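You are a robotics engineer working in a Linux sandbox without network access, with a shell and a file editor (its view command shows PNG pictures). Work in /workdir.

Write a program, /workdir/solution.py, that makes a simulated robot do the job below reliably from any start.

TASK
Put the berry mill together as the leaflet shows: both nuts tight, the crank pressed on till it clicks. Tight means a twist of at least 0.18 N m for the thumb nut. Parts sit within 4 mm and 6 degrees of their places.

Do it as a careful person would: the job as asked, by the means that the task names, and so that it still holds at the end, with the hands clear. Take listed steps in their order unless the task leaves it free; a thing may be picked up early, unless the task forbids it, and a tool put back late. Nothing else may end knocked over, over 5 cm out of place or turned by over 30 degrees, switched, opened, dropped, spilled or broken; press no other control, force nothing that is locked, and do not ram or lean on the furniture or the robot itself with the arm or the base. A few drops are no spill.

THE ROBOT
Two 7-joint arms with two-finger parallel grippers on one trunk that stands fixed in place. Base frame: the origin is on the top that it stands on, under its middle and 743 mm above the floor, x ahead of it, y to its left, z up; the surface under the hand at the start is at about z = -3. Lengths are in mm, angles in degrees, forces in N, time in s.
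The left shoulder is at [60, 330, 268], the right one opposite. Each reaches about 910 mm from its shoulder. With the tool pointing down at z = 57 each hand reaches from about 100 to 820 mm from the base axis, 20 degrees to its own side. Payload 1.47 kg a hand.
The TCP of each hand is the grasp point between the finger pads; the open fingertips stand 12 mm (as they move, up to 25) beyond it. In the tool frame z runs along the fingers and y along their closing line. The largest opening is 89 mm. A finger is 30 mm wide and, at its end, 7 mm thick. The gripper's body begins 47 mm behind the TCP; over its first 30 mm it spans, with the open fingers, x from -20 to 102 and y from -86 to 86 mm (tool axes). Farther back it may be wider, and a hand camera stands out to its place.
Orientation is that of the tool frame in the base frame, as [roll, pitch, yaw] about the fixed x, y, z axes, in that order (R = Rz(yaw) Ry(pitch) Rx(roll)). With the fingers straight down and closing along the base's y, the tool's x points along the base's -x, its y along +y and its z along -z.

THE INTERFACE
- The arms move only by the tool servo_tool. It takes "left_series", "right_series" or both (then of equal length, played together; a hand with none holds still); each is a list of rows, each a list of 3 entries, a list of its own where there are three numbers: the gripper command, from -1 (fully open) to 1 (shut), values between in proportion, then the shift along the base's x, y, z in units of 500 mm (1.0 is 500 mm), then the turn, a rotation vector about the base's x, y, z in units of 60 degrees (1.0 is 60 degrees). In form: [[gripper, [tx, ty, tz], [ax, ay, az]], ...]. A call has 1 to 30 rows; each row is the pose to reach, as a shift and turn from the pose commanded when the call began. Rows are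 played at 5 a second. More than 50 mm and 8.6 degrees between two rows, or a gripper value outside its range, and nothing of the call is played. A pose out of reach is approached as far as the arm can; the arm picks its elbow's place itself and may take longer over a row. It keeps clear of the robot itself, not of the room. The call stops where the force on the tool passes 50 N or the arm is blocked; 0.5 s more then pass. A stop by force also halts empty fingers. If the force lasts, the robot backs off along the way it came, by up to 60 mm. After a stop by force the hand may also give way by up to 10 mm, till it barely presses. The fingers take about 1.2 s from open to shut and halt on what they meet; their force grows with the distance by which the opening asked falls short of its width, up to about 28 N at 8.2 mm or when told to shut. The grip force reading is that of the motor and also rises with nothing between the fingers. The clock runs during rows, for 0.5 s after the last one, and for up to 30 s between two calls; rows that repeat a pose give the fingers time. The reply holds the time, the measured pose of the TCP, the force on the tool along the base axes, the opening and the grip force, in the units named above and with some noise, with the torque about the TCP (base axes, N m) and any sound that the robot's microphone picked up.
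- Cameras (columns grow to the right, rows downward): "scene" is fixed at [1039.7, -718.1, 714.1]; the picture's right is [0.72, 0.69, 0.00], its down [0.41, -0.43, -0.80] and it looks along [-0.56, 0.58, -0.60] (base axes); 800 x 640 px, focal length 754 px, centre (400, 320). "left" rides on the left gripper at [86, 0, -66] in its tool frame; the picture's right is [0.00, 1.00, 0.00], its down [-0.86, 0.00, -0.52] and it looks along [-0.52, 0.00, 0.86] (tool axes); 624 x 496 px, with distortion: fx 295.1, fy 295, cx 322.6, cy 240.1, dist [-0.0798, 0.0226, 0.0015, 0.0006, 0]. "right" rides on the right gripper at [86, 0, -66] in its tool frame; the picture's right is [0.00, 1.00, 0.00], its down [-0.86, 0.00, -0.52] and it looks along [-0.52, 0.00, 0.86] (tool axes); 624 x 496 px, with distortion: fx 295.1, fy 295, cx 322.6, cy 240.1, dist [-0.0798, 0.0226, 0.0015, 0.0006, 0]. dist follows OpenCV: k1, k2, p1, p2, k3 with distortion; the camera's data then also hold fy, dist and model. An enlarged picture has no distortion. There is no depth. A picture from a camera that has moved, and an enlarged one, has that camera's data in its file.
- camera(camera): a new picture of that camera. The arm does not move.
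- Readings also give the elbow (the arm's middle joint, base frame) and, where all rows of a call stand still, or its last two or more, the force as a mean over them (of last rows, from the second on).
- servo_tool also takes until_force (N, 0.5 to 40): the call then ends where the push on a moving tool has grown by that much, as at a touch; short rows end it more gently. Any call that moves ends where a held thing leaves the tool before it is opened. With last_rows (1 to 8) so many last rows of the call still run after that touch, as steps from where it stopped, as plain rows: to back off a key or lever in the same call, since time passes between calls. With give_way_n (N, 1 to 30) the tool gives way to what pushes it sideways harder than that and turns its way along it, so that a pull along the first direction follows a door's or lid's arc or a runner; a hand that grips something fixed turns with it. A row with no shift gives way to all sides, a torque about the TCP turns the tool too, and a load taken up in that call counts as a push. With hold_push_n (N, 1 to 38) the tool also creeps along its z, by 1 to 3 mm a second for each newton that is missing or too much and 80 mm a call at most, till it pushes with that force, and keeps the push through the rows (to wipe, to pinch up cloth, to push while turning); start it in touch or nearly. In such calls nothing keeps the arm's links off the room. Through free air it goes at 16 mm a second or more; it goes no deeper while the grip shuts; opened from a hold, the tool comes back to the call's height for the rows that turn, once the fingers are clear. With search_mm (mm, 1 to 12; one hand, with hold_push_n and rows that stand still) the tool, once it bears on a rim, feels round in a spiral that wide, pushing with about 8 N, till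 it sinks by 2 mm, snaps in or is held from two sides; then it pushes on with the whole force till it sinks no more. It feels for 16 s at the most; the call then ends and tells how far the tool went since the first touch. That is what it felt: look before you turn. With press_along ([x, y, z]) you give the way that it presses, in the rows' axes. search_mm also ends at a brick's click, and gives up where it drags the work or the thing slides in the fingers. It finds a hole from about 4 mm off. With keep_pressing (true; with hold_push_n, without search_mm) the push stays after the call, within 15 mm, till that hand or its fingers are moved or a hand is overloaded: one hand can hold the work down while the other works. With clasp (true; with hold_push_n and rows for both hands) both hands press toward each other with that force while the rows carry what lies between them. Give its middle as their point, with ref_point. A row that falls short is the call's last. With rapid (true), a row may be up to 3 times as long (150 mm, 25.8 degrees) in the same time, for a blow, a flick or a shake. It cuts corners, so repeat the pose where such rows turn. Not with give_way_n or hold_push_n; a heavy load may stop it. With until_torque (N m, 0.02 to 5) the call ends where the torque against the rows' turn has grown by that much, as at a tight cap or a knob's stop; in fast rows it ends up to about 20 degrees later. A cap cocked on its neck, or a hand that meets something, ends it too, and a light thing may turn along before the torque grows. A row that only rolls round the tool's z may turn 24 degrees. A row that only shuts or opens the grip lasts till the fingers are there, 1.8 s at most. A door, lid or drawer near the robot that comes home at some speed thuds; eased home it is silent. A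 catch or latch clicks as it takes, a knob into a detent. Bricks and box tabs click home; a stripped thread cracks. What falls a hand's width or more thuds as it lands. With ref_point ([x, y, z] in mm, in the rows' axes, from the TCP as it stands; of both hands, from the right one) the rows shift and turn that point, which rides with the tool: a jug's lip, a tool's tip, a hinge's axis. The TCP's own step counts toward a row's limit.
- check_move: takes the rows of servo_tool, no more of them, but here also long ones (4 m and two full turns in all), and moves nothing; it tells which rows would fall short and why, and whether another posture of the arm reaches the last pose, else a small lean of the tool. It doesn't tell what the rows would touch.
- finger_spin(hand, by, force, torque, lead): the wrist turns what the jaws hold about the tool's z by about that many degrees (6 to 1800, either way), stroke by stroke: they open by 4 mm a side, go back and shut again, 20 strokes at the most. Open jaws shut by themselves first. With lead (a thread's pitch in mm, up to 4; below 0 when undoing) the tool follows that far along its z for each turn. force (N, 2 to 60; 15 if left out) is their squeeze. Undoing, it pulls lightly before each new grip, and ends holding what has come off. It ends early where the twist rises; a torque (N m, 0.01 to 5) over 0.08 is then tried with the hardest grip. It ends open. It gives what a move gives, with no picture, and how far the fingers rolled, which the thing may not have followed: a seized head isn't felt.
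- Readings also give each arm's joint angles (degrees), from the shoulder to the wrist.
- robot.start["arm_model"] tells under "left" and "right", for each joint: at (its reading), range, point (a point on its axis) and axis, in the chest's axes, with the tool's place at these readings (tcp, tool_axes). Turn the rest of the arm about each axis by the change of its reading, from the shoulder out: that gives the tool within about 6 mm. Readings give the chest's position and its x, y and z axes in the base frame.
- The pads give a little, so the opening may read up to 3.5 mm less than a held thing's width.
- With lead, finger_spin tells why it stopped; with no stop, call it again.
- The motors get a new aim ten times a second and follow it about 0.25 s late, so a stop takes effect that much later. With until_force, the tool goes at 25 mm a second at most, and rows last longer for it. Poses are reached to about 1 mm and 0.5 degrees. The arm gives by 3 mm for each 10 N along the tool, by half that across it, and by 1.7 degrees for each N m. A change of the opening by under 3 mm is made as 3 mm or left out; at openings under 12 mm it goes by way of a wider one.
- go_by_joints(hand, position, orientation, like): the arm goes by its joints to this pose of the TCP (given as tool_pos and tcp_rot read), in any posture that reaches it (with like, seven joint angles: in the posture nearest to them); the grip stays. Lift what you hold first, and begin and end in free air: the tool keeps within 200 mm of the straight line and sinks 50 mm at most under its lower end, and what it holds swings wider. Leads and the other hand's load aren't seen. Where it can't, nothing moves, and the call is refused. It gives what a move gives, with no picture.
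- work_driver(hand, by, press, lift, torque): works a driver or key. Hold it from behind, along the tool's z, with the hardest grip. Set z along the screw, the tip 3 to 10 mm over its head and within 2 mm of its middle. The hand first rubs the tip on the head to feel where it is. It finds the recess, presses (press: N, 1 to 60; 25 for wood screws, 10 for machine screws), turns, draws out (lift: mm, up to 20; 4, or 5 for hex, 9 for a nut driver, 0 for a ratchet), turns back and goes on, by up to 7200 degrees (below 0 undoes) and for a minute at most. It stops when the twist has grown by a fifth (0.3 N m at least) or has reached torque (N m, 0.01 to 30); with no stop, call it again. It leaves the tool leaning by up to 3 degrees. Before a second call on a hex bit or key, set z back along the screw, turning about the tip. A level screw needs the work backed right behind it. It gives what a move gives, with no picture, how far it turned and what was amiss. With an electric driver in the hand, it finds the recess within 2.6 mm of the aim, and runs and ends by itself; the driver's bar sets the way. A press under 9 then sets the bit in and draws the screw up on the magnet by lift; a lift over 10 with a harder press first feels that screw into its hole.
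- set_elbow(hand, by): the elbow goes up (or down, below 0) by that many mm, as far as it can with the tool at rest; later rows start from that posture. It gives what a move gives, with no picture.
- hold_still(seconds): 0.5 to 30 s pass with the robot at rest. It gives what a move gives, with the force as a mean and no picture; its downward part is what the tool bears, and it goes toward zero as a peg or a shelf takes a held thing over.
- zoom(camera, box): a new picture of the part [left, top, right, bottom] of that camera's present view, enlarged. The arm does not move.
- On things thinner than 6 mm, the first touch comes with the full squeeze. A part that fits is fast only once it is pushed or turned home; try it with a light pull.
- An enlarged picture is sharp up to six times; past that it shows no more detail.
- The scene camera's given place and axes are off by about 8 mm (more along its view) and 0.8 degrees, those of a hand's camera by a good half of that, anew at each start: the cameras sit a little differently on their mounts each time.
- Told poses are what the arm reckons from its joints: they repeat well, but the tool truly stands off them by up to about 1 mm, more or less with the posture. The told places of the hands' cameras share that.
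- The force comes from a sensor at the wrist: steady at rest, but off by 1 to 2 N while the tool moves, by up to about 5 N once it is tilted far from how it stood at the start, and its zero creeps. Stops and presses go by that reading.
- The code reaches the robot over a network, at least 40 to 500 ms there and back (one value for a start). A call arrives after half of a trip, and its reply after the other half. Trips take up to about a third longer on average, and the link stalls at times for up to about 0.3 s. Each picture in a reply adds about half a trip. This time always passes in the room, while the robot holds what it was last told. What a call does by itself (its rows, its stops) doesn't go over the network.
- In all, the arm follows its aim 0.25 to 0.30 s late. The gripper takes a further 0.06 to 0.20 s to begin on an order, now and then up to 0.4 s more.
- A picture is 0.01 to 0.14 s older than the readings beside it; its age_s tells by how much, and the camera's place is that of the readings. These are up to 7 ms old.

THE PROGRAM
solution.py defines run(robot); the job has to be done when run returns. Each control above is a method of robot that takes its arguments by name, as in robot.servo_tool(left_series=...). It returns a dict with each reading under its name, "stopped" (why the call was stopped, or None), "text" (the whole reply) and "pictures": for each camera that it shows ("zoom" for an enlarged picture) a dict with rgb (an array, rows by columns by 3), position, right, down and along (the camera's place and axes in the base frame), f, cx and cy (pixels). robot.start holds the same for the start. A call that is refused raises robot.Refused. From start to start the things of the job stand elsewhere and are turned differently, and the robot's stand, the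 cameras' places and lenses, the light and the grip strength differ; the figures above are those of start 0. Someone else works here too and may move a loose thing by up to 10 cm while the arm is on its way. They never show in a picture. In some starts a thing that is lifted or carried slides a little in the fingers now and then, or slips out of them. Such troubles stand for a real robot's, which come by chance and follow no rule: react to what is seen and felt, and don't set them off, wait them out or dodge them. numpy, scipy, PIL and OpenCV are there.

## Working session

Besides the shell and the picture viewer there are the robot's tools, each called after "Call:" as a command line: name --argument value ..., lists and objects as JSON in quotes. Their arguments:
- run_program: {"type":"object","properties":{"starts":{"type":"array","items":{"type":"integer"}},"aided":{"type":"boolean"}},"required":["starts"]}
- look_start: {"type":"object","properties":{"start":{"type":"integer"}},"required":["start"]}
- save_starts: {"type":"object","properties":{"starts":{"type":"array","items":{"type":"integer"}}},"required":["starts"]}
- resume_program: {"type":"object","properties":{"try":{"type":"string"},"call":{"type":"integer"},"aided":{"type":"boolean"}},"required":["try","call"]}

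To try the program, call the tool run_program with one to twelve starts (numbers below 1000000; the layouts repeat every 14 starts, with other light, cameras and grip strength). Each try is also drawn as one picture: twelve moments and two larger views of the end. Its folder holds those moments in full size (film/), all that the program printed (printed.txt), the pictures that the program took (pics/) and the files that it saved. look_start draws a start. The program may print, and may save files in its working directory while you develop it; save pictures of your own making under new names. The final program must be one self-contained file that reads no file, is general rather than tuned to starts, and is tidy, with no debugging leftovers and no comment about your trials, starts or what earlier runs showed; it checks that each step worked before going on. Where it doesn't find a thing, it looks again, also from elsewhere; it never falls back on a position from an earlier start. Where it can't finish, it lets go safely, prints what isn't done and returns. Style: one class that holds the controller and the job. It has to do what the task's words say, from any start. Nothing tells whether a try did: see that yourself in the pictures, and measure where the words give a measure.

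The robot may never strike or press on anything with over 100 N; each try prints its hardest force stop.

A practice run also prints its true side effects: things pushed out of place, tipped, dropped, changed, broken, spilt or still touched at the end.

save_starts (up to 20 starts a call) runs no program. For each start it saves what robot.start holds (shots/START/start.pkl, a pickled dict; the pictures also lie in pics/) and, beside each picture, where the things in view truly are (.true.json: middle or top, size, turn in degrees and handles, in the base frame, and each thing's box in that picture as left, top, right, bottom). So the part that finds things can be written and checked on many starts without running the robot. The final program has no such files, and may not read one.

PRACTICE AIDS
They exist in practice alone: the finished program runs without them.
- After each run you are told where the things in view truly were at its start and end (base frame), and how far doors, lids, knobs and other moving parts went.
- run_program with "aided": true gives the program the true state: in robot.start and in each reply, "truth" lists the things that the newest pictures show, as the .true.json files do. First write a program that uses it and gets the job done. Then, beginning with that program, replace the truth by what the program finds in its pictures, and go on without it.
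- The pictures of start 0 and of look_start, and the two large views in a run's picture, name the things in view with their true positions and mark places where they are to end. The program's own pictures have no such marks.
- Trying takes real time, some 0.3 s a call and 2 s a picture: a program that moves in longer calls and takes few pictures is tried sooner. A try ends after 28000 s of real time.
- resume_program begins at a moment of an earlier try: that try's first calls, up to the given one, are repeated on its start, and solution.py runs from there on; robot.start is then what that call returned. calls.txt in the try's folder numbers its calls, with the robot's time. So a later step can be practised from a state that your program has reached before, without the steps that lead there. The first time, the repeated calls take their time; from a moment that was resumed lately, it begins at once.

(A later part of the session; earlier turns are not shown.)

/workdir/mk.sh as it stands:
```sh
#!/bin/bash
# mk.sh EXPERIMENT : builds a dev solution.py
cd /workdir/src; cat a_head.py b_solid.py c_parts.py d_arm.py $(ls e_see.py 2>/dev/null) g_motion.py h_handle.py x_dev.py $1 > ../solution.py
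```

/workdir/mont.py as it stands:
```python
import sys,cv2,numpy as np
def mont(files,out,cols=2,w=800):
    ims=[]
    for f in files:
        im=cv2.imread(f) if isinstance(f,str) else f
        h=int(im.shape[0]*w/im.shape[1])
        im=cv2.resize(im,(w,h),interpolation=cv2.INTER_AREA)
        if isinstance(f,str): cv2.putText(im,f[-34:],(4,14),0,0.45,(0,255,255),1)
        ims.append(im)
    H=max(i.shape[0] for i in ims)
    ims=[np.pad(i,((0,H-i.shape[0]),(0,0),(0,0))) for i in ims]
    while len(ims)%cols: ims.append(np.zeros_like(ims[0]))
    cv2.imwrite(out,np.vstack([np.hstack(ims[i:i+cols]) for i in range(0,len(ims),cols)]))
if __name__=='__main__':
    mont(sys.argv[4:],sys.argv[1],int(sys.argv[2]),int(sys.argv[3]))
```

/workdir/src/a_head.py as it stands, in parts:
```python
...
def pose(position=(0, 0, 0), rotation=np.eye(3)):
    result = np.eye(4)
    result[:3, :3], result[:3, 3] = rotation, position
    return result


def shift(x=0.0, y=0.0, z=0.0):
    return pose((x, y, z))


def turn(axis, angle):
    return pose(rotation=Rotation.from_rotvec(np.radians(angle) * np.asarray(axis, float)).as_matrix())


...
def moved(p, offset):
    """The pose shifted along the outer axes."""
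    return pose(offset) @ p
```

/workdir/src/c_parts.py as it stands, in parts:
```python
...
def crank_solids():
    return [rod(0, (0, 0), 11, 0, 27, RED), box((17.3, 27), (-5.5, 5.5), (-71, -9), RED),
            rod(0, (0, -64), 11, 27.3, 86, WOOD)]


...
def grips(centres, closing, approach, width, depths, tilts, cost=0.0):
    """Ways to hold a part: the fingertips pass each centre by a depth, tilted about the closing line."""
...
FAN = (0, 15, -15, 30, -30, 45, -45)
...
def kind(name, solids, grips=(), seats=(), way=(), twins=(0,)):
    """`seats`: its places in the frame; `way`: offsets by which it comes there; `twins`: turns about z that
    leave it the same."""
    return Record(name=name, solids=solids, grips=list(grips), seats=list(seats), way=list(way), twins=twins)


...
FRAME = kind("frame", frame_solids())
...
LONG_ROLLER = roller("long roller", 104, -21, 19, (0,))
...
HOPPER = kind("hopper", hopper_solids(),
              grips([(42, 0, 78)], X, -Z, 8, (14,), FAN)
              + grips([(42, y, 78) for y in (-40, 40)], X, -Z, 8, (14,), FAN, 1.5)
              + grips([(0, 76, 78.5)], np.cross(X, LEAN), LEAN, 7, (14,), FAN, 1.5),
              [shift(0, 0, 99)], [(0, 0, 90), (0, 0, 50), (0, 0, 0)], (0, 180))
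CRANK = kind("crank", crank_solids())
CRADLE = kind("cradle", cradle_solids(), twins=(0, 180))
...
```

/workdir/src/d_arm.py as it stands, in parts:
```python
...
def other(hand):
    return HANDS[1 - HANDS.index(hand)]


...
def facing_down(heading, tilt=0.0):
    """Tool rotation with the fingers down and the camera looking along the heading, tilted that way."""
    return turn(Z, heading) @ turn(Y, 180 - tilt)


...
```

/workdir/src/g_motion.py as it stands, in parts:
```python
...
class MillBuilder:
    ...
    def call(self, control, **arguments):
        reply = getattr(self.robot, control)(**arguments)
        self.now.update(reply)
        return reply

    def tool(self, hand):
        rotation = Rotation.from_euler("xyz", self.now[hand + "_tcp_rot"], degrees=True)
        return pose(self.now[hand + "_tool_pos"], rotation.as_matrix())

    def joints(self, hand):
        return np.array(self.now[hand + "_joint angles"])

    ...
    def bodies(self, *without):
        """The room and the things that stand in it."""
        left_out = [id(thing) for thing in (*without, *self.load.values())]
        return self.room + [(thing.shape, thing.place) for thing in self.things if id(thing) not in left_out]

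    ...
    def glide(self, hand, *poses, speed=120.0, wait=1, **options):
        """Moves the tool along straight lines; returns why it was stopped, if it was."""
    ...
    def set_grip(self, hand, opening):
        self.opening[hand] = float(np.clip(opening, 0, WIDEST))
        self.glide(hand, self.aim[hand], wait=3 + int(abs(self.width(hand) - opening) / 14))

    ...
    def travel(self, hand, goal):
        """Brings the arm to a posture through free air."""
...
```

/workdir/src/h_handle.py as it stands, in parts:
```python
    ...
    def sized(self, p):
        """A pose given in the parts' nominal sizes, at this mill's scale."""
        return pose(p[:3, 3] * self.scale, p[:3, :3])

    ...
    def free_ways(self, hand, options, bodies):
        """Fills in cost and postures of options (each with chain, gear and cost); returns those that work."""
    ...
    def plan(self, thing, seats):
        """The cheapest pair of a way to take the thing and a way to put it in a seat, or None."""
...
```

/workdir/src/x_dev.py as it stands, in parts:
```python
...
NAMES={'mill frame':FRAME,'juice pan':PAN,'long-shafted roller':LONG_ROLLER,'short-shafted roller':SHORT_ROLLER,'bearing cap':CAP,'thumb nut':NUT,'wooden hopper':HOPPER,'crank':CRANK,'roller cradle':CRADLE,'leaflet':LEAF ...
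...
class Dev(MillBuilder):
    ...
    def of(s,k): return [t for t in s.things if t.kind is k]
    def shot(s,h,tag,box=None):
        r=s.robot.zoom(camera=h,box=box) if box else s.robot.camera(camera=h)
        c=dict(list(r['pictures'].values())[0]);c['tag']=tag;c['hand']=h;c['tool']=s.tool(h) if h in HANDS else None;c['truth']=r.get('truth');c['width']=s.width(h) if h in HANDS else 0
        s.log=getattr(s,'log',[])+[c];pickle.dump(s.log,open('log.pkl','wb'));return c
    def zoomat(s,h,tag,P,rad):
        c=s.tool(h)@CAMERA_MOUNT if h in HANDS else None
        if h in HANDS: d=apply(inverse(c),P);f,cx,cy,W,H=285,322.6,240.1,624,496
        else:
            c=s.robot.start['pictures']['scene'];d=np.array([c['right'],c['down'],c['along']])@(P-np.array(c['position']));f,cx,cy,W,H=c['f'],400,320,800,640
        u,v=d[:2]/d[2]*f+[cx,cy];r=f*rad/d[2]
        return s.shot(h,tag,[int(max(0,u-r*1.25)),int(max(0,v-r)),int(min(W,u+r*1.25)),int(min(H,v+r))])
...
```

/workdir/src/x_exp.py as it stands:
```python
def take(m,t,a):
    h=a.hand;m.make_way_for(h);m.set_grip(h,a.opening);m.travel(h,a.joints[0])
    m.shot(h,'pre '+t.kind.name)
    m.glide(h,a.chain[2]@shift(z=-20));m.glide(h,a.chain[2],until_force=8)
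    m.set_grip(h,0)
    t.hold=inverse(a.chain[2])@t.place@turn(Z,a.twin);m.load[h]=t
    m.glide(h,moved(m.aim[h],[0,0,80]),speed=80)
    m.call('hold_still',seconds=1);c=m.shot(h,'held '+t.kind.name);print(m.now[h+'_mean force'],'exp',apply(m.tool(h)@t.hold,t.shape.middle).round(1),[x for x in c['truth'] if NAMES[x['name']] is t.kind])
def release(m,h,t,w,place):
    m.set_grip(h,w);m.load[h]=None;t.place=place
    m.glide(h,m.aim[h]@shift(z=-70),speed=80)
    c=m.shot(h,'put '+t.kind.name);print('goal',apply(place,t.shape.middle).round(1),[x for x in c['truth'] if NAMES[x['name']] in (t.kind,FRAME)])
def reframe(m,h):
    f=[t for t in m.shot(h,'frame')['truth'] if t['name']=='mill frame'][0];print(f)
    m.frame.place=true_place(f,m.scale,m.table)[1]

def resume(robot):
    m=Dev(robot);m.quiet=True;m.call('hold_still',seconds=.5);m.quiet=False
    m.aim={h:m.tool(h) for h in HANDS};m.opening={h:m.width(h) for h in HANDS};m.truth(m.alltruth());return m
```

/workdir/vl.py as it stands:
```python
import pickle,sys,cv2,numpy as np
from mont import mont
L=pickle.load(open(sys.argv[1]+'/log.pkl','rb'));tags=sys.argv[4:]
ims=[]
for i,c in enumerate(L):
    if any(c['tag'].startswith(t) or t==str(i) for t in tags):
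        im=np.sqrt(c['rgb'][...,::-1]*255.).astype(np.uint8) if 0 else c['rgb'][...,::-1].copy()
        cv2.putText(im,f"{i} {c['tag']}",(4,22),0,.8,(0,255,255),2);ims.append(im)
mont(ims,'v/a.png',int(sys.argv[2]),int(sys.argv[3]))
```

```bash
cd /workdir; python - <<'E'
import re
for l in open('runs/013_start12/printed.txt').read().split('\n')[8:]:
    if l.startswith('[{') or l.startswith('goal') or ' exp ' in l:
        print(l[:34] if l[1]!='{' else '',re.findall(r"'name': '(\w+)[^']*', 'centre': (\[[^]]*\]).*?'yaw': ([-\d.]+), 'tilt': (\d+)",l))
    elif 'STOP' in l or 'finge' in l or 'REFUSED' in l or 'seat' in l or 'until' in l or 'search' in l: print(re.sub(r"; the commanded pose[^']*","",l)[:480])
E
python vl.py runs/013_start12 4 400 held hover stuck in spun; tail -1 runs/013_start12/calls.txt
```

```text
[0.0, 0.23, -2.76] exp [ 22.8 148. [('bearing', '[23.0, 148.0, 88.0]', '-62.0', '0'), ('bearing', '[320.0, 16.0, 8.0]', '-128.0', '0')]
seat z [ 357.83982899 -140.32242085  140.83066652]
servo {'until_force': 3} STOP l [357.6, -139.8, 141.5] [179.9, 14.9, -100.0] F [0.2, 0.0, -2.6] M [-0.1, 0.02, 0.01] w 26.3 27.6 q [62, 30, -2, 89, -9, 73, -35] ["stopped in row 10 (left hand): the force on the tool changed by as much as was asked's line, as far along as the tool got"]
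goal [ 359.  -133.8  108.7] [{'nam [('mill', '[417.0, -144.0, 62.0]', '-10.0', '0'), ('bearing', '[359.0, -134.0, 109.0]', '-10.0', '0'), ('bearing', '[320.0, 16.0, 8.0]', '-128.0', '0')]
servo {'until_force': 8}  l [319.7, 15.5, 37.2] [-179.9, 0.0, -37.9] F [0.2, 0.1, -0.4] M [-0.02, 0.04, 0.0] w 52.2 0.1 q [52, 10, -2, 142, 0, 28, 12] []
[0.12, 0.26, -2.72] exp [319.6  15 [('bearing', '[359.0, -134.0, 109.0]', '-10.0', '0'), ('bearing', '[320.0, 16.0, 88.0]', '-128.0', '0')]
seat z [ 475.00517665 -154.22787766  137.90633302]
servo {'until_force': 3} STOP l [476.9, -152.1, 157.5] [179.9, 0.0, -100.0] F [0.2, 0.3, -2.1] M [-0.03, 0.05, 0.01] w 26.3 28.1 q [49, 37, 0, 77, 0, 66, -51] ["stopped in row 7 (left hand): the force on the tool changed by as much as was asked's line, as far along as the tool got"]
servo {'hold_push_n': 8, 'search_mm': 4} STOP l [475.5, -154.1, 138.5] [179.8, 0.1, -100.0] F [0.0, -0.3, -1.7] M [-0.08, 0.04, 0.0] w 26.3 27.9 q [49, 38, 0, 78, 0, 64, -50] ['the left tool went since the first touch: [-1.7, -1.3, -19.0]', 'stopped in row 4 (left hand): it sank and bears again, or is held from two sides']
goal [ 475.  -154.2  108.7] [{'nam [('mill', '[417.0, -144.0, 62.0]', '-10.0', '0'), ('bearing', '[359.0, -134.0, 109.0]', '-10.0', '0'), ('bearing', '[476.0, -154.0, 109.0]', '170.0', '0')]
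servo {'until_force': 8}  r [275.8, 96.5, 25.0] [179.8, 0.3, -175.1] F [0.2, -0.2, 0.2] M [0.03, 0.04, 0.0] w 50.0 0.0 q [59, 21, 4, 127, -3, 31, -120] []
[0.03, -0.36, -0.1] exp [276.   96 [('thumb', '[277.0, 97.0, 83.0]', '-114.0', '0'), ('thumb', '[363.0, 49.0, 3.0]', '78.0', '0')]
seat z [ 358.99482335 -133.77212234  150.37112535]
servo {'until_force': 3} STOP r [359.1, -133.2, 159.2] [179.9, 0.4, 80.1] F [0.2, -0.3, 0.8] M [0.03, 0.0, 0.0] w 23.7 28.4 q [33, -16, 0, 146, 0, 51, -46] ["stopped in row 9 (right hand): the force on the tool changed by as much as was asked's line, as far along as the tool got"]
finge {'by': 1800, 'force': 15, 'torque': 0.3, 'lead': 1.0}  r [359.1, -134.2, 156.8] [-180.0, -0.1, -160.5] F [0.4, -0.1, 0.0] M [0.01, 0.07, 0.0] w 35.9 0.0 q [-18, -25, 50, 145, 23, 54, 175] ['fingers rolled: 1140.0', 'strokes: 7']
 [('thumb', '[359.0, -134.0, 134.0]', '87.0', '0'), ('thumb', '[363.0, 49.0, 3.0]', '78.0', '0')]
finge {'by': 1800, 'force': 15, 'torque': 0.3, 'lead': 1.0}  r [359.1, -134.3, 155.1] [179.3, -0.5, -161.0] F [0.2, -0.2, 0.1] M [0.03, 0.04, -0.01] w 35.1 0.1 q [-18, -24, 49, 145, 23, 54, 175] ['fingers rolled: 900.0', 'strokes: 6']
 [('thumb', '[359.0, -134.0, 131.0]', '-94.0', '0'), ('thumb', '[363.0, 49.0, 3.0]', '78.0', '0')]
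finge {'by': 1800, 'force': 15, 'torque': 0.3, 'lead': 1.0} STOP r [359.4, -134.1, 152.8] [-179.5, 1.3, 21.3] F [0.2, -0.3, 0.3] M [0.03, 0.04, -0.01] w 35.1 0.1 q [13, -16, 19, 145, 7, 51, 6] ['fingers rolled: 587.0', 'strokes: 6', 'stopped: the twist at the wrist rose to the torque asked for']
 [('thumb', '[359.0, -134.0, 130.0]', '43.0', '0'), ('thumb', '[363.0, 49.0, 3.0]', '78.0', '0')]
goal [ 359.  -133.8  128.6] [{'nam [('mill', '[417.0, -144.0, 62.0]', '-10.0', '0'), ('thumb', '[359.0, -134.0, 130.0]', '43.0', '0'), ('thumb', '[363.0, 49.0, 3.0]', '78.0', '0')]
servo {'until_force': 8}  l [362.3, 50.2, 24.4] [-180.0, 0.0, 18.2] F [0.2, 0.2, -0.5] M [-0.04, 0.01, -0.02] w 50.0 0.0 q [39, 12, 4, 141, -2, 27, 62] []
[0.19, 0.11, -0.72] exp [362.4  49 [('thumb', '[359.0, -134.0, 130.0]', '43.0', '0'), ('thumb', '[363.0, 50.0, 82.0]', '79.0', '0')]
seat z [ 475.00517665 -154.22787766  150.37112535]
servo {'until_force': 3} STOP l [476.3, -153.0, 159.3] [180.0, 0.1, 79.9] F [-0.1, 0.6, 0.0] M [-0.06, 0.02, -0.01] w 23.7 27.9 q [50, 37, 0, 77, 0, 66, 129] ["stopped in row 9 (left hand): the force on the tool changed by as much as was asked's line, as far along as the tool got"]
servo {'hold_push_n': 6, 'search_mm': 4} STOP l [475.0, -153.0, 158.4] [179.9, 0.7, 78.0] F [0.5, 0.2, -0.3] M [-0.05, 0.01, -0.02] w 22.9 28.0 q [49, 36, 0, 78, 1, 65, 127] ['the left tool went since the first touch: [-1.6, 0.4, -1.0]', 'stopped in row 4 (left hand): it sank and bears again, or is held from two sides']
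finge {'by': 1800, 'force': 15, 'torque': 0.3, 'lead': 1.0}  l [475.0, -153.8, 155.5] [-179.6, 0.4, 126.9] F [0.2, -0.2, -0.6] M [0.01, 0.01, -0.02] w 35.1 0.1 q [19, 45, 46, 77, -32, 71, -167] ['fingers rolled: 1210.0', 'strokes: 7']
 [('thumb', '[359.0, -134.0, 130.0]', '44.0', '0'), ('thumb', '[475.0, -154.0, 133.0]', '15.0', '0')]
finge {'by': 1800, 'force': 15, 'torque': 0.3, 'lead': 1.0}  l [474.5, -153.5, 153.6] [-179.7, -0.6, 136.2] F [0.3, 0.1, -0.4] M [-0.04, 0.02, -0.01] w 35.1 0.1 q [21, 45, 43, 75, -30, 72, -158] ['fingers rolled: 890.0', 'strokes: 6']
 [('thumb', '[359.0, -134.0, 130.0]', '44.0', '0'), ('thumb', '[475.0, -154.0, 131.0]', '-156.0', '0')]
finge {'by': 1800, 'force': 15, 'torque': 0.3, 'lead': 1.0} STOP l [475.5, -154.0, 152.6] [179.2, -0.6, -150.9] F [0.1, -0.2, -0.6] M [0.01, 0.0, -0.02] w 35.1 0.1 q [29, 42, 30, 75, -20, 69, -91] ['fingers rolled: 503.0', 'strokes: 5', 'stopped: the twist at the wrist rose to the torque asked for']
 [('thumb', '[359.0, -134.0, 130.0]', '44.0', '0'), ('thumb', '[475.0, -154.0, 130.0]', '51.0', '0')]
goal [ 475.  -154.2  128.6] [{'nam [('mill', '[417.0, -144.0, 62.0]', '-10.0', '0'), ('thumb', '[359.0, -134.0, 130.0]', '44.0', '0'), ('thumb', '[475.0, -154.0, 130.0]', '51.0', '0')]
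171 605.9 s camera
```

View /workdir/v/a.png

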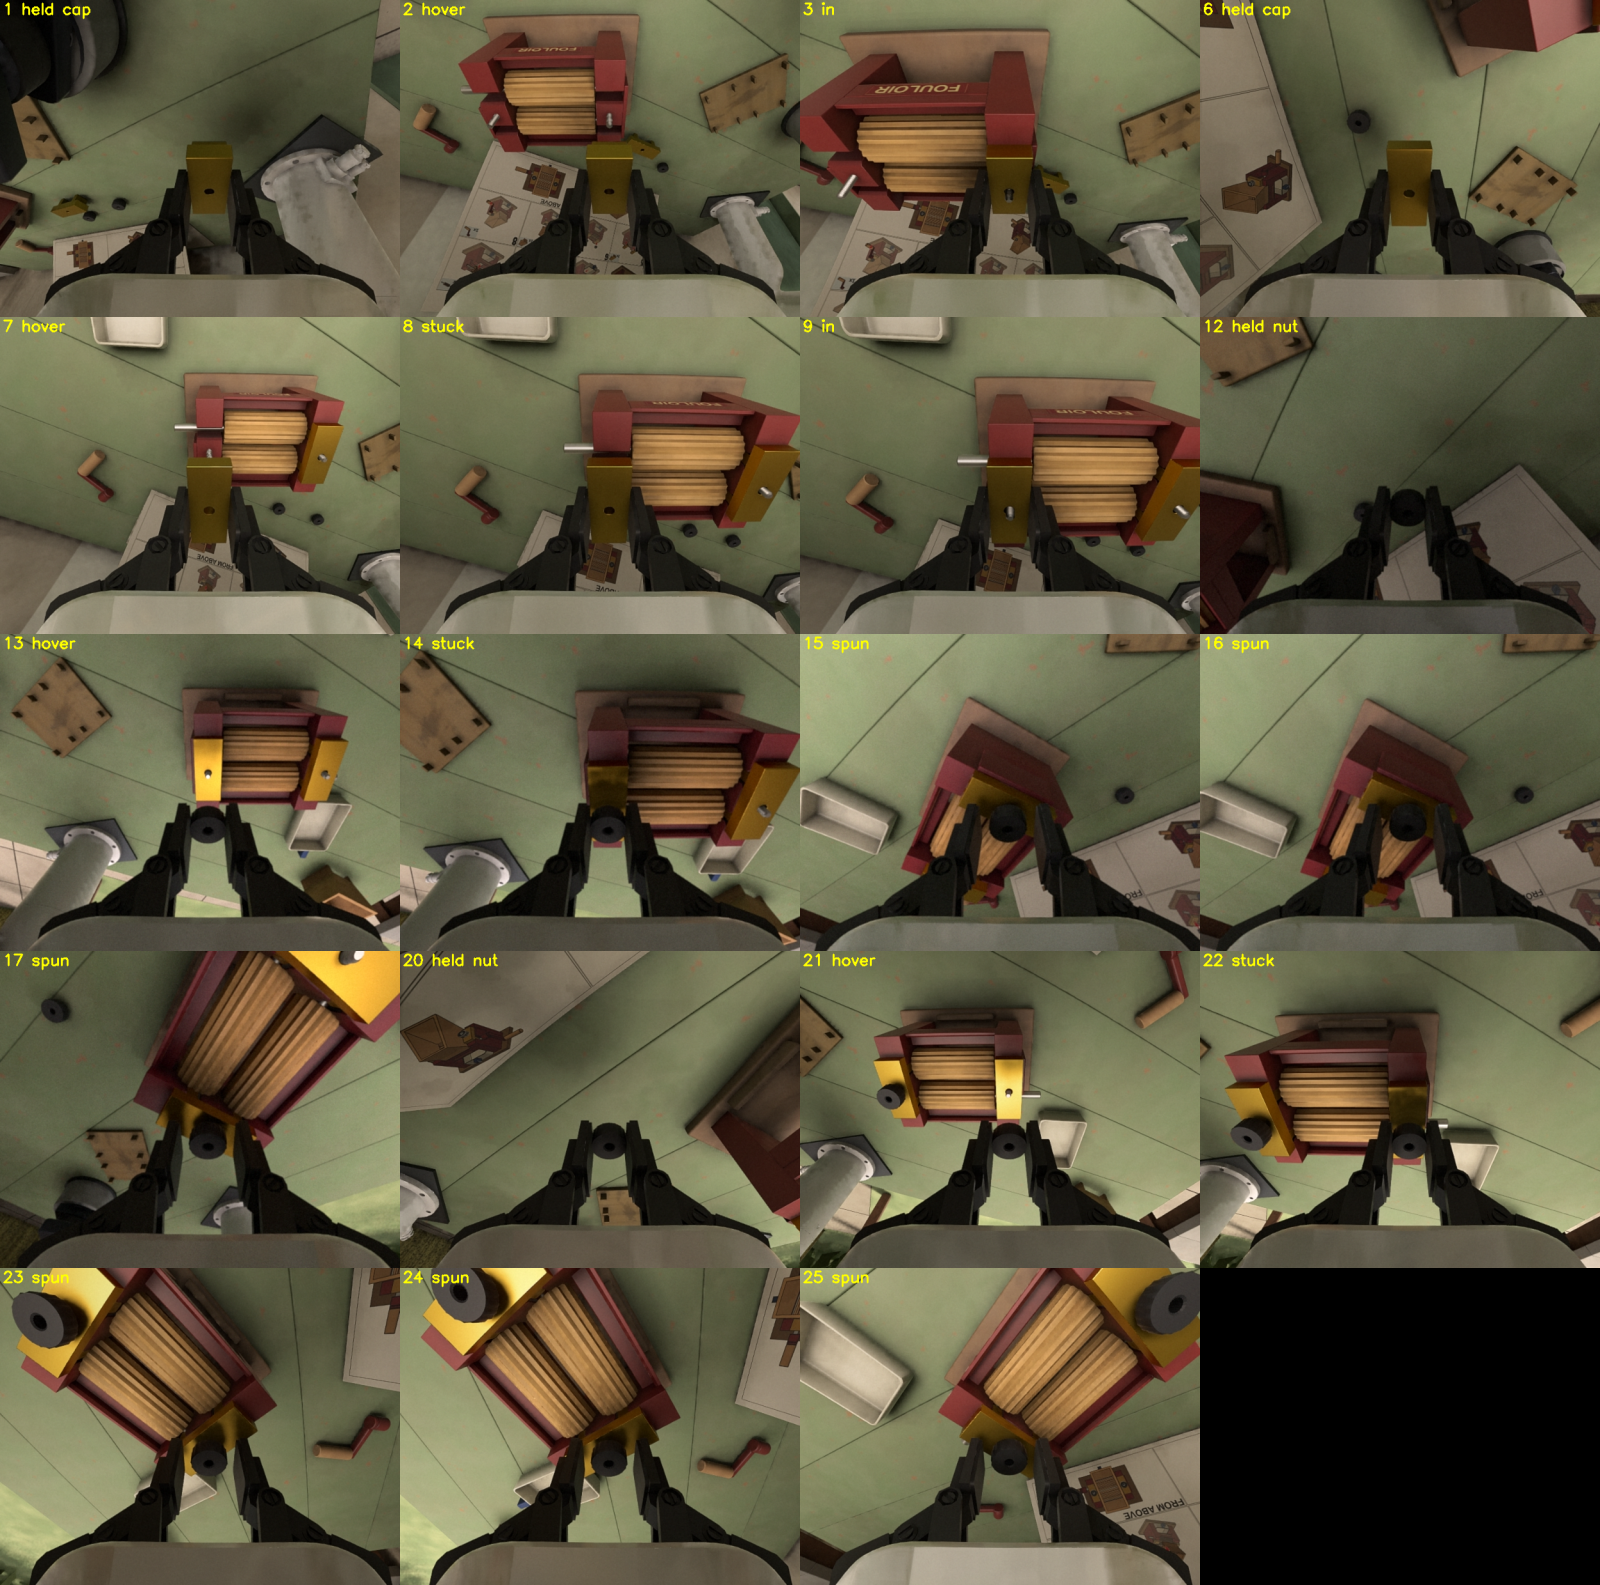

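```bash
cd /workdir
python - <<'E'
s=open('/workdir/src/c_parts.py').read()
s=s.replace("""CRANK = kind("crank", crank_solids())""","""CRANK = kind("crank", crank_solids(),
             grips([(22.2, 0, -28)], X, Y, 9.7, (8, 3), FAN) + grips([(22.2, 0, -28)], X, -Y, 9.7, (8, 3), FAN),
             [shift(82, -21, 99.6) @ turn(X, angle) for angle in range(-90, 91, 15)],
             [(60, 0, 60), (45, 0, 0), (25, 0, 0), (0, 0, 0)])""")
open('/workdir/src/c_parts.py','w').write(s)
E
cat > src/x5.py <<'E'
def run(robot):
    m=resume(robot)
    t=m.of(HOPPER)[0];a,b=m.plan(t,HOPPER.seats);h=a.hand
    take(m,t,a);m.travel(h,b.joints[0]);m.shot(h,'hover')
    m.glide(h,b.chain[1],speed=80);print('seat z',b.chain[2][:3,3]);m.glide(h,moved(b.chain[2],[0,0,-2]),until_force=3,speed=25)
    m.shot(h,'in');release(m,h,t,b.opening+6,m.frame.place@m.sized(b.seat))
    t=m.of(CRANK)[0];a,b=m.plan(t,CRANK.seats);h=a.hand;o=other(h);F=m.frame.place
    print(h,b.seat.round(2),b.cost)
    take(m,t,a);m.travel(h,b.joints[0]);m.shot(h,'hover')
    m.glide(h,b.chain[1],speed=60);m.shot(h,'hover')
    opts=[]
    for tilt in(15,30,45):
        for sp in(0,180,90,-90):
            T=F@m.sized(shift(-80,-21,103))@facing_down(0,tilt)@turn(Z,sp)@shift(z=-25)
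            T=moved(T,-F[:3,0]*20);opts.append(Record(chain=np.array([T@shift(z=-70),T]),opening=0,cost=0))
    m.rest[h]=m.joints(h);br=m.free_ways(o,opts,m.bodies())[0]
    m.set_grip(o,0);m.travel(o,br.joints[0]);m.glide(o,br.chain[1]);m.glide(o,moved(br.chain[1],F[:3,0]*25),until_force=2,speed=10);m.shot(o,'brace')
    print('seat',b.chain[3][:3,3]);m.glide(h,b.chain[2],speed=40);m.glide(h,moved(b.chain[3],-F[:3,0]*5),until_force=4,speed=15);m.shot(h,'in')
    for f in (6,12,20,28,36):
        m.glide(h,m.aim[h],wait=6,hold_push_n=f,press_along=(-F[:3,0]).tolist());print([(x['name'][:5],x['centre'],x['yaw']) for x in m.shot(h,'press')['truth'] if NAMES[x['name']] in(CRANK,FRAME,LONG_ROLLER)],m.now[o+'_force'])
        if 'click' in m.now['text']: print(m.now['text'][-300:],[k for k in m.now if not k.startswith(('left','right'))]);break
    m.glide(h,moved(m.tool(h),F[:3,0]*4),speed=10);m.glide(o,br.chain[1],br.chain[0])
    release(m,h,t,b.opening+6,m.frame.place@m.sized(b.seat));m.call('hold_still',seconds=3);m.zoomat('scene','end',F[:3,3]+[0,0,90],170);print([x for x in m.shot(h,'put')['truth'] if NAMES[x['name']] is CRANK])
E
cat src/x_exp.py src/x5.py > src/_x.py; ./mk.sh _x.py; cat > pr.py <<'E'
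import re,sys
for l in open(sys.argv[1]+'/printed.txt').read().split('\n')[int(sys.argv[2]):]:
    if l.startswith('[{') or l.startswith('goal') or ' exp ' in l:
        print(l[:54] if l[1]!='{' else '',re.findall(r"'name': '(\w+)[^']*', 'centre': (\[[^]]*\]).*?'yaw': ([-\d.]+), 'tilt': (\d+)",l))
    elif len(sys.argv)>3 or not l.startswith(('go_by','servo {}  ','hold_')) or not l.endswith('[]'): print(re.sub(r"; the commanded pose[^']*","",l)[:400])
E
```

```text
(no output)
```

Call:
resume_program --try "013_start12" --call 171 --aided true

```text
start 12: the program crashed; ended at 638 s after 23 calls; force stops 0; side effects: none; picture: runs/014_start12/film.png
truly, at the start (base frame, mm): mill frame middle [355.0, -199.0, 62.0], turned -85.0 degrees; juice pan middle [469.0, -398.0, 12.0], turned -15.0 degrees; long-shafted roller middle [122.0, -81.0, 21.0], turned -158.0 degrees; short-shafted roller middle [180.0, -41.0, 21.0], turned -158.0 degrees; bearing cap middle [23.0, 148.0, 8.0], turned -62.0 degrees; bearing cap middle [320.0, 16.0, 8.0], turned -128.0 degrees; wooden hopper middle [604.0, -566.0, 38.0], turned -135.0 degrees; thumb nut middle [276.0, 97.0, 3.0], turned -115.0 degrees; thumb nut middle [363.0, 49.0, 3.0], turned 78.0 degrees; crank middle [693.0, -88.0, 5.0], turned -60.0 degrees; leaflet middle [505.0, 165.0, 128.0], turned -39.0 degrees; roller cradle middle [147.0, -55.0, 5.0], turned -68.0 degrees
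truly, at the end (base frame, mm): mill frame middle [417.0, -144.0, 62.0], turned -10.0 degrees; juice pan middle [536.0, -347.0, 12.0], turned -14.0 degrees; long-shafted roller middle [427.0, -166.0, 90.0], turned -100.0 degrees; short-shafted roller middle [421.0, -124.0, 90.0], turned -100.0 degrees; bearing cap middle [359.0, -133.0, 109.0], turned -10.0 degrees; bearing cap middle [476.0, -154.0, 109.0], turned 170.0 degrees; wooden hopper middle [680.0, -493.0, 39.0], turned -140.0 degrees; thumb nut middle [359.0, -134.0, 130.0], turned 44.0 degrees; thumb nut middle [475.0, -154.0, 130.0], turned 51.0 degrees; crank middle [693.0, -88.0, 5.0], turned -60.0 degrees; leaflet middle [505.0, 165.0, 128.0], turned -39.0 degrees; roller cradle middle [148.0, -55.0, 5.0], turned -68.0 degrees
01] w 33.3 0.0 q [-20, 34, 0, 91, 0, 55, 25] []
servo {'until_force': 8}  r [632.8, -539.2, 83.4] [-179.5, -0.3, -45.3] F [0.3, -0.3, -0.2] M [0.05, 0.05, -0.01] w 33.3 0.0 q [-20, 36, 0, 92, 0, 52, 25] []
servo {}  r [632.6, -539.2, 83.4] [-179.7, -0.3, -45.4] F [0.3, -0.6, 0.1] M [0.08, 0.11, 0.0] w 7.8 27.9 q [-20, 36, 0, 92, 0, 52, 25] []
servo {} STOP r [632.8, -538.8, 163.8] [-179.5, -0.3, -45.3] F [0.0, -0.2, -0.1] M [0.02, 0.01, -0.01] w 0.0 21.7 q [-20, 30, 0, 87, 0, 63, 25] ['stopped in row 7 (right hand): the held thing left the tool; the commanded pose is now the measured one']
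hold_ {'seconds': 1}  r [632.8, -538.8, 163.8] [-179.5, -0.3, -45.3] F [-0.2, -0.4, 0.0] M [0.06, -0.02, -0.01] w 0.0 22.5 q [-20, 30, 0, 87, 0, 63, 25] []
[-0.1, -0.25, -0.18] exp [ 604.9 -566.8  119.3] [{'name': 'wooden hopper', 'centre': [680.0, -493.0, 39.0], 'size': [87.0, 163.0, 85.0], 'yaw': -140.0, 'tilt': 90, 'foot_top_z': [-5.0, 82.0]}]
go_by {}  r [456.2, -150.9, 262.1] [-180.0, -0.2, -100.1] F [0.1, -0.1, -0.1] M [0.02, 0.02, -0.02] w 0.0 22.4 q [22, -8, 2, 120, 0, 68, 124] []
servo {}  r [456.5, -151.0, 221.9] [-179.8, 0.4, -100.1] F [0.0, -0.1, -0.2] M [0.02, 0.0, -0.01] w 0.0 21.7 q [22, -6, 2, 125, 0, 61, 124] []
seat z [ 456.29382935 -150.92856229  175.51513417]
servo {'until_force': 3}  r [456.2, -151.4, 172.9] [-179.8, 0.3, -100.1] F [0.2, -0.3, 0.0] M [0.04, 0.04, -0.01] w 0.0 21.3 q [22, -3, 2, 130, 0, 53, 124] []
servo {}  r [456.2, -151.4, 173.0] [-179.8, 0.4, -100.1] F [0.0, -0.2, -0.2] M [0.04, 0.01, -0.01] w 18.1 0.1 q [22, -3, 2, 130, 0, 53, 124] []
servo {}  r [456.3, -151.1, 242.8] [-179.8, 0.4, -100.1] F [0.1, -0.3, -0.3] M [0.05, 0.02, -0.01] w 18.1 0.0 q [22, -7, 2, 123, 1, 64, 124] []
goal [ 417.  -144.   131.4] [{'name': 'mill frame', 'centre': [417.0, -144.0, 62.0], 'size': [190.0, 142.0, 135.0], 'yaw': -10.0, 'tilt': 0, 'foot_top_z': [-5.0, 130.0]}, {'name': 'wooden hopper', 'centre': [680.0, -493.0, 39.0], 'size': [87.0, 163.0, 85.0], 'yaw': -140.0, 'tilt': 90, 'foot_top_z': [-5.0, 82.0]}]
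Traceback (most recent call last):
  File "solution.py", line 858, in run
    t=m.of(CRANK)[0];a,b=m.plan(t,CRANK.seats);h=a.hand;o=other(h);F=m.frame.place
                     ^^^
TypeError: cannot unpack non-iterable NoneType object
```

```bash
cd /workdir; wc -l src/*; cat mk.sh; cat src/a_head.py src/b_solid.py
```

```text
   42 src/_x.py
   80 src/a_head.py
  116 src/b_solid.py
  119 src/c_parts.py
  190 src/d_arm.py
   35 src/e1.py
  215 src/g_motion.py
   57 src/h_handle.py
   43 src/x1.py
   17 src/x2.py
   32 src/x3.py
   21 src/x4.py
   23 src/x5.py
   55 src/x_dev.py
   19 src/x_exp.py
   43 src/xb.py
   47 src/xk.py
 1154 total
#!/bin/bash
# mk.sh EXPERIMENT : builds a dev solution.py
cd /workdir/src; cat a_head.py b_solid.py c_parts.py d_arm.py $(ls e_see.py 2>/dev/null) g_motion.py h_handle.py x_dev.py $1 > ../solution.py
"""Puts the berry mill together: pan, rollers, caps, nuts, hopper, crank.

Lengths are in mm, angles in degrees, forces in N. A pose is a 4x4 matrix.
"""
import itertools
from types import SimpleNamespace as Record

import cv2
import numpy as np
from scipy import ndimage
from scipy.sparse import csgraph
from scipy.spatial.transform import Rotation

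HANDS = ("left", "right")
X, Y, Z = np.eye(3)


# ------------------------------------------------------------------ poses

def pose(position=(0, 0, 0), rotation=np.eye(3)):
    result = np.eye(4)
    result[:3, :3], result[:3, 3] = rotation, position
    return result


def shift(x=0.0, y=0.0, z=0.0):
    return pose((x, y, z))


def turn(axis, angle):
    return pose(rotation=Rotation.from_rotvec(np.radians(angle) * np.asarray(axis, float)).as_matrix())


def nudge(step):
    """The pose given by a shift and a rotation vector, six numbers."""
    return pose(step[:3], Rotation.from_rotvec(step[3:], degrees=True).as_matrix())


def inverse(p):
    return pose(-p[:3, :3].T @ p[:3, 3], p[:3, :3].T)


def apply(p, points):
    return np.asarray(points, float) @ p[:3, :3].T + p[:3, 3]


def unit(v):
    return v / np.maximum(np.linalg.norm(v, axis=-1, keepdims=True), 1e-9)


def bearing(v):
    return float(np.degrees(np.arctan2(v[1], v[0])))


def wrap(angle):
    return (angle + 180) % 360 - 180


def gap(a, b):
    """Shift and rotation vector, in the outer axes, that lead from pose a to pose b."""
    spin = Rotation.from_matrix(b[:3, :3] @ a[:3, :3].T).as_rotvec(degrees=True)
    return np.r_[b[:3, 3] - a[:3, 3], spin]


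def apart(a, b):
    """Distance and angle between two poses."""
    step = gap(a, b)
    return np.linalg.norm(step[:3]), np.linalg.norm(step[3:])


def blend(a, b, share):
    step = gap(a, b) * share
    return pose(a[:3, 3] + step[:3], nudge(step)[:3, :3] @ a[:3, :3])


def moved(p, offset):
    """The pose shifted along the outer axes."""
    return pose(offset) @ p


# ----------------------------------------------------------------- solids

TABLE, RED, WOOD, BRASS, BLACK, WHITE, BLUE, STEEL, BROWN, HOLE, ROBOT = range(11)


def prism(outline, axis, low, high, stuff, smooth=False):
    """A convex outline (in the two axes that follow `axis`) drawn out from low to high."""
    outline = np.asarray(outline, float)
    ends = [np.c_[np.full(len(outline), level), outline] for level in (low, high)]
    return Record(corners=np.roll(np.vstack(ends), axis, axis=1), stuff=stuff, smooth=smooth)


def box(x, y, z, stuff):
    return prism([(x[0], y[0]), (x[1], y[0]), (x[1], y[1]), (x[0], y[1])], 2, z[0], z[1], stuff)


def circle(radius, centre=(0, 0), sides=20):
    angle = np.arange(sides) * 2 * np.pi / sides
    return np.c_[np.cos(angle), np.sin(angle)] * radius * (1 + 3.3 / sides ** 2) + centre


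def rod(axis, centre, radius, low, high, stuff, sides=20):
    return prism(circle(radius, centre, sides), axis, low, high, stuff, smooth=True)


def build(solids, scale=1.0):
    """Gathers convex solids into the arrays that ray casting and edge finding need."""
    corners, normals, levels, first, stuff, edges, faces, smooth = ([] for _ in range(8))
    for solid in solids:
        points = solid.corners * scale
        count, base, face = len(points) // 2, len(corners), len(normals)
        first.append(face)
        spans = [(i, (i + 1) % count, i + count) for i in range(count)]
        spans += [(o, o + count // 3, o + 2 * count // 3) for o in (0, count)]
        for a, b, c in spans:
            normal = unit(np.cross(points[b] - points[a], points[c] - points[a]))
            normal *= np.sign(normal @ (points[a] - points.mean(0)))
            normals.append(normal)
            levels.append(normal @ points[a])
            stuff.append(solid.stuff)
        for i in range(count):
            a, b = base + i, base + (i + 1) % count
            edges += [(a, b), (a + count, b + count), (a, a + count)]
            faces += [(face + i, face + count), (face + i, face + count + 1),
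                      (face + i, face + (i - 1) % count)]
            smooth += [False, False, solid.smooth]
        corners.extend(points)
    corners = np.array(corners)
    lows, highs = (np.array([end(solid.corners, 0) for solid in solids]) * scale for end in (np.min, np.max))
    middle = (corners.min(0) + corners.max(0)) / 2
    return Record(corners=corners, normals=np.array(normals), levels=np.array(levels),
                  first=np.array(first), stuff=np.array(stuff), edges=np.array(edges),
                  faces=np.array(faces), smooth=np.array(smooth), lows=lows, highs=highs, middle=middle,
                  radius=np.linalg.norm(corners - middle, axis=1).max())


def cast(bodies, origin, rays):
    """First hit of each ray on the (shape, pose) bodies: ray lengths, normals, stuffs, body numbers."""
    depth, normal = np.full(len(rays), 1e6), np.zeros((len(rays), 3))
    stuff, owner = np.full(len(rays), TABLE), np.full(len(rays), -1)
    for number, (shape, place) in enumerate(bodies):
        start, ways = apply(inverse(place), origin), rays @ place[:3, :3]
        aside = np.linalg.norm(np.cross(unit(ways), shape.middle - start), axis=1)
        near = np.flatnonzero(aside < shape.radius)
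        if not len(near):
            continue
        slope = (ways[near] @ shape.normals.T).astype(np.float32)
        slope[slope == 0] = 1e-12
        reach = (shape.levels - shape.normals @ start).astype(np.float32) / slope
        entering = np.where(slope < 0, reach, np.float32(-1e6))
        enter = np.maximum.reduceat(entering, shape.first, axis=1)
        leave = np.minimum.reduceat(np.where(slope > 0, reach, np.float32(1e6)), shape.first, axis=1)
        enter = np.where((enter < leave) & (enter > 0), enter, np.float32(1e6)).min(1)
        closer = enter < depth[near]
        face = (entering[closer] == enter[closer, None]).argmax(1)
        near = near[closer]
        depth[near], stuff[near], owner[near] = enter[closer], shape.stuff[face], number
        normal[near] = shape.normals[face] @ place[:3, :3].T
    return depth, normal, stuff, owner



def box_distance(points, low, high):
    return np.linalg.norm(np.maximum(np.maximum(low - points, points - high), 0), axis=-1)


def body_gaps(centres, radii, bodies, enough=40.0):
    """Least gap, up to `enough`, between each of n sets of balls and the (shape, pose) bodies."""
    points, radii = centres.reshape(-1, 3), np.tile(radii, len(centres))
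    gaps = np.full(len(points), enough)
    for shape, place in bodies:
        local = (points - place[:3, 3]) @ place[:3, :3]
        near = np.flatnonzero(box_distance(local, shape.lows.min(0), shape.highs.max(0)) - radii < gaps)
        for some in np.array_split(near, len(near) // 4000 + 1) if len(near) else ():
            planes = np.maximum.reduceat(local[some] @ shape.normals.T - shape.levels, shape.first, axis=1)
            boxes = box_distance(local[some, None], shape.lows, shape.highs)
            distance = np.where(planes < 0, planes, np.maximum(planes, boxes)).min(1)
            gaps[some] = np.minimum(gaps[some], distance - radii[some])
    return gaps.reshape(centres.shape[:2]).min(1)


def ball_gaps(centres, radii, others, other_radii):
    """Least gap between each of n sets of balls and other balls (one set, or one for each)."""
    squares = ((centres ** 2).sum(-1)[..., None] - 2 * centres @ others.swapaxes(-1, -2)
               + (others ** 2).sum(-1)[..., None, :])
    return (np.sqrt(np.maximum(squares, 0)) - radii[:, None] - other_radii).min((1, 2))


def skin(shape, spacing=22.0):
    """Points along the edges of a shape, about `spacing` apart."""
    ends = shape.corners[shape.edges]
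    points = np.vstack([np.linspace(a, b, int(np.linalg.norm(a - b) / spacing) + 2) for a, b in ends])
    points = points[np.argsort(-np.linalg.norm(points - shape.middle, axis=1))]
    return points[np.unique(np.round(points / spacing * 1.5), axis=0, return_index=True)[1]]
```

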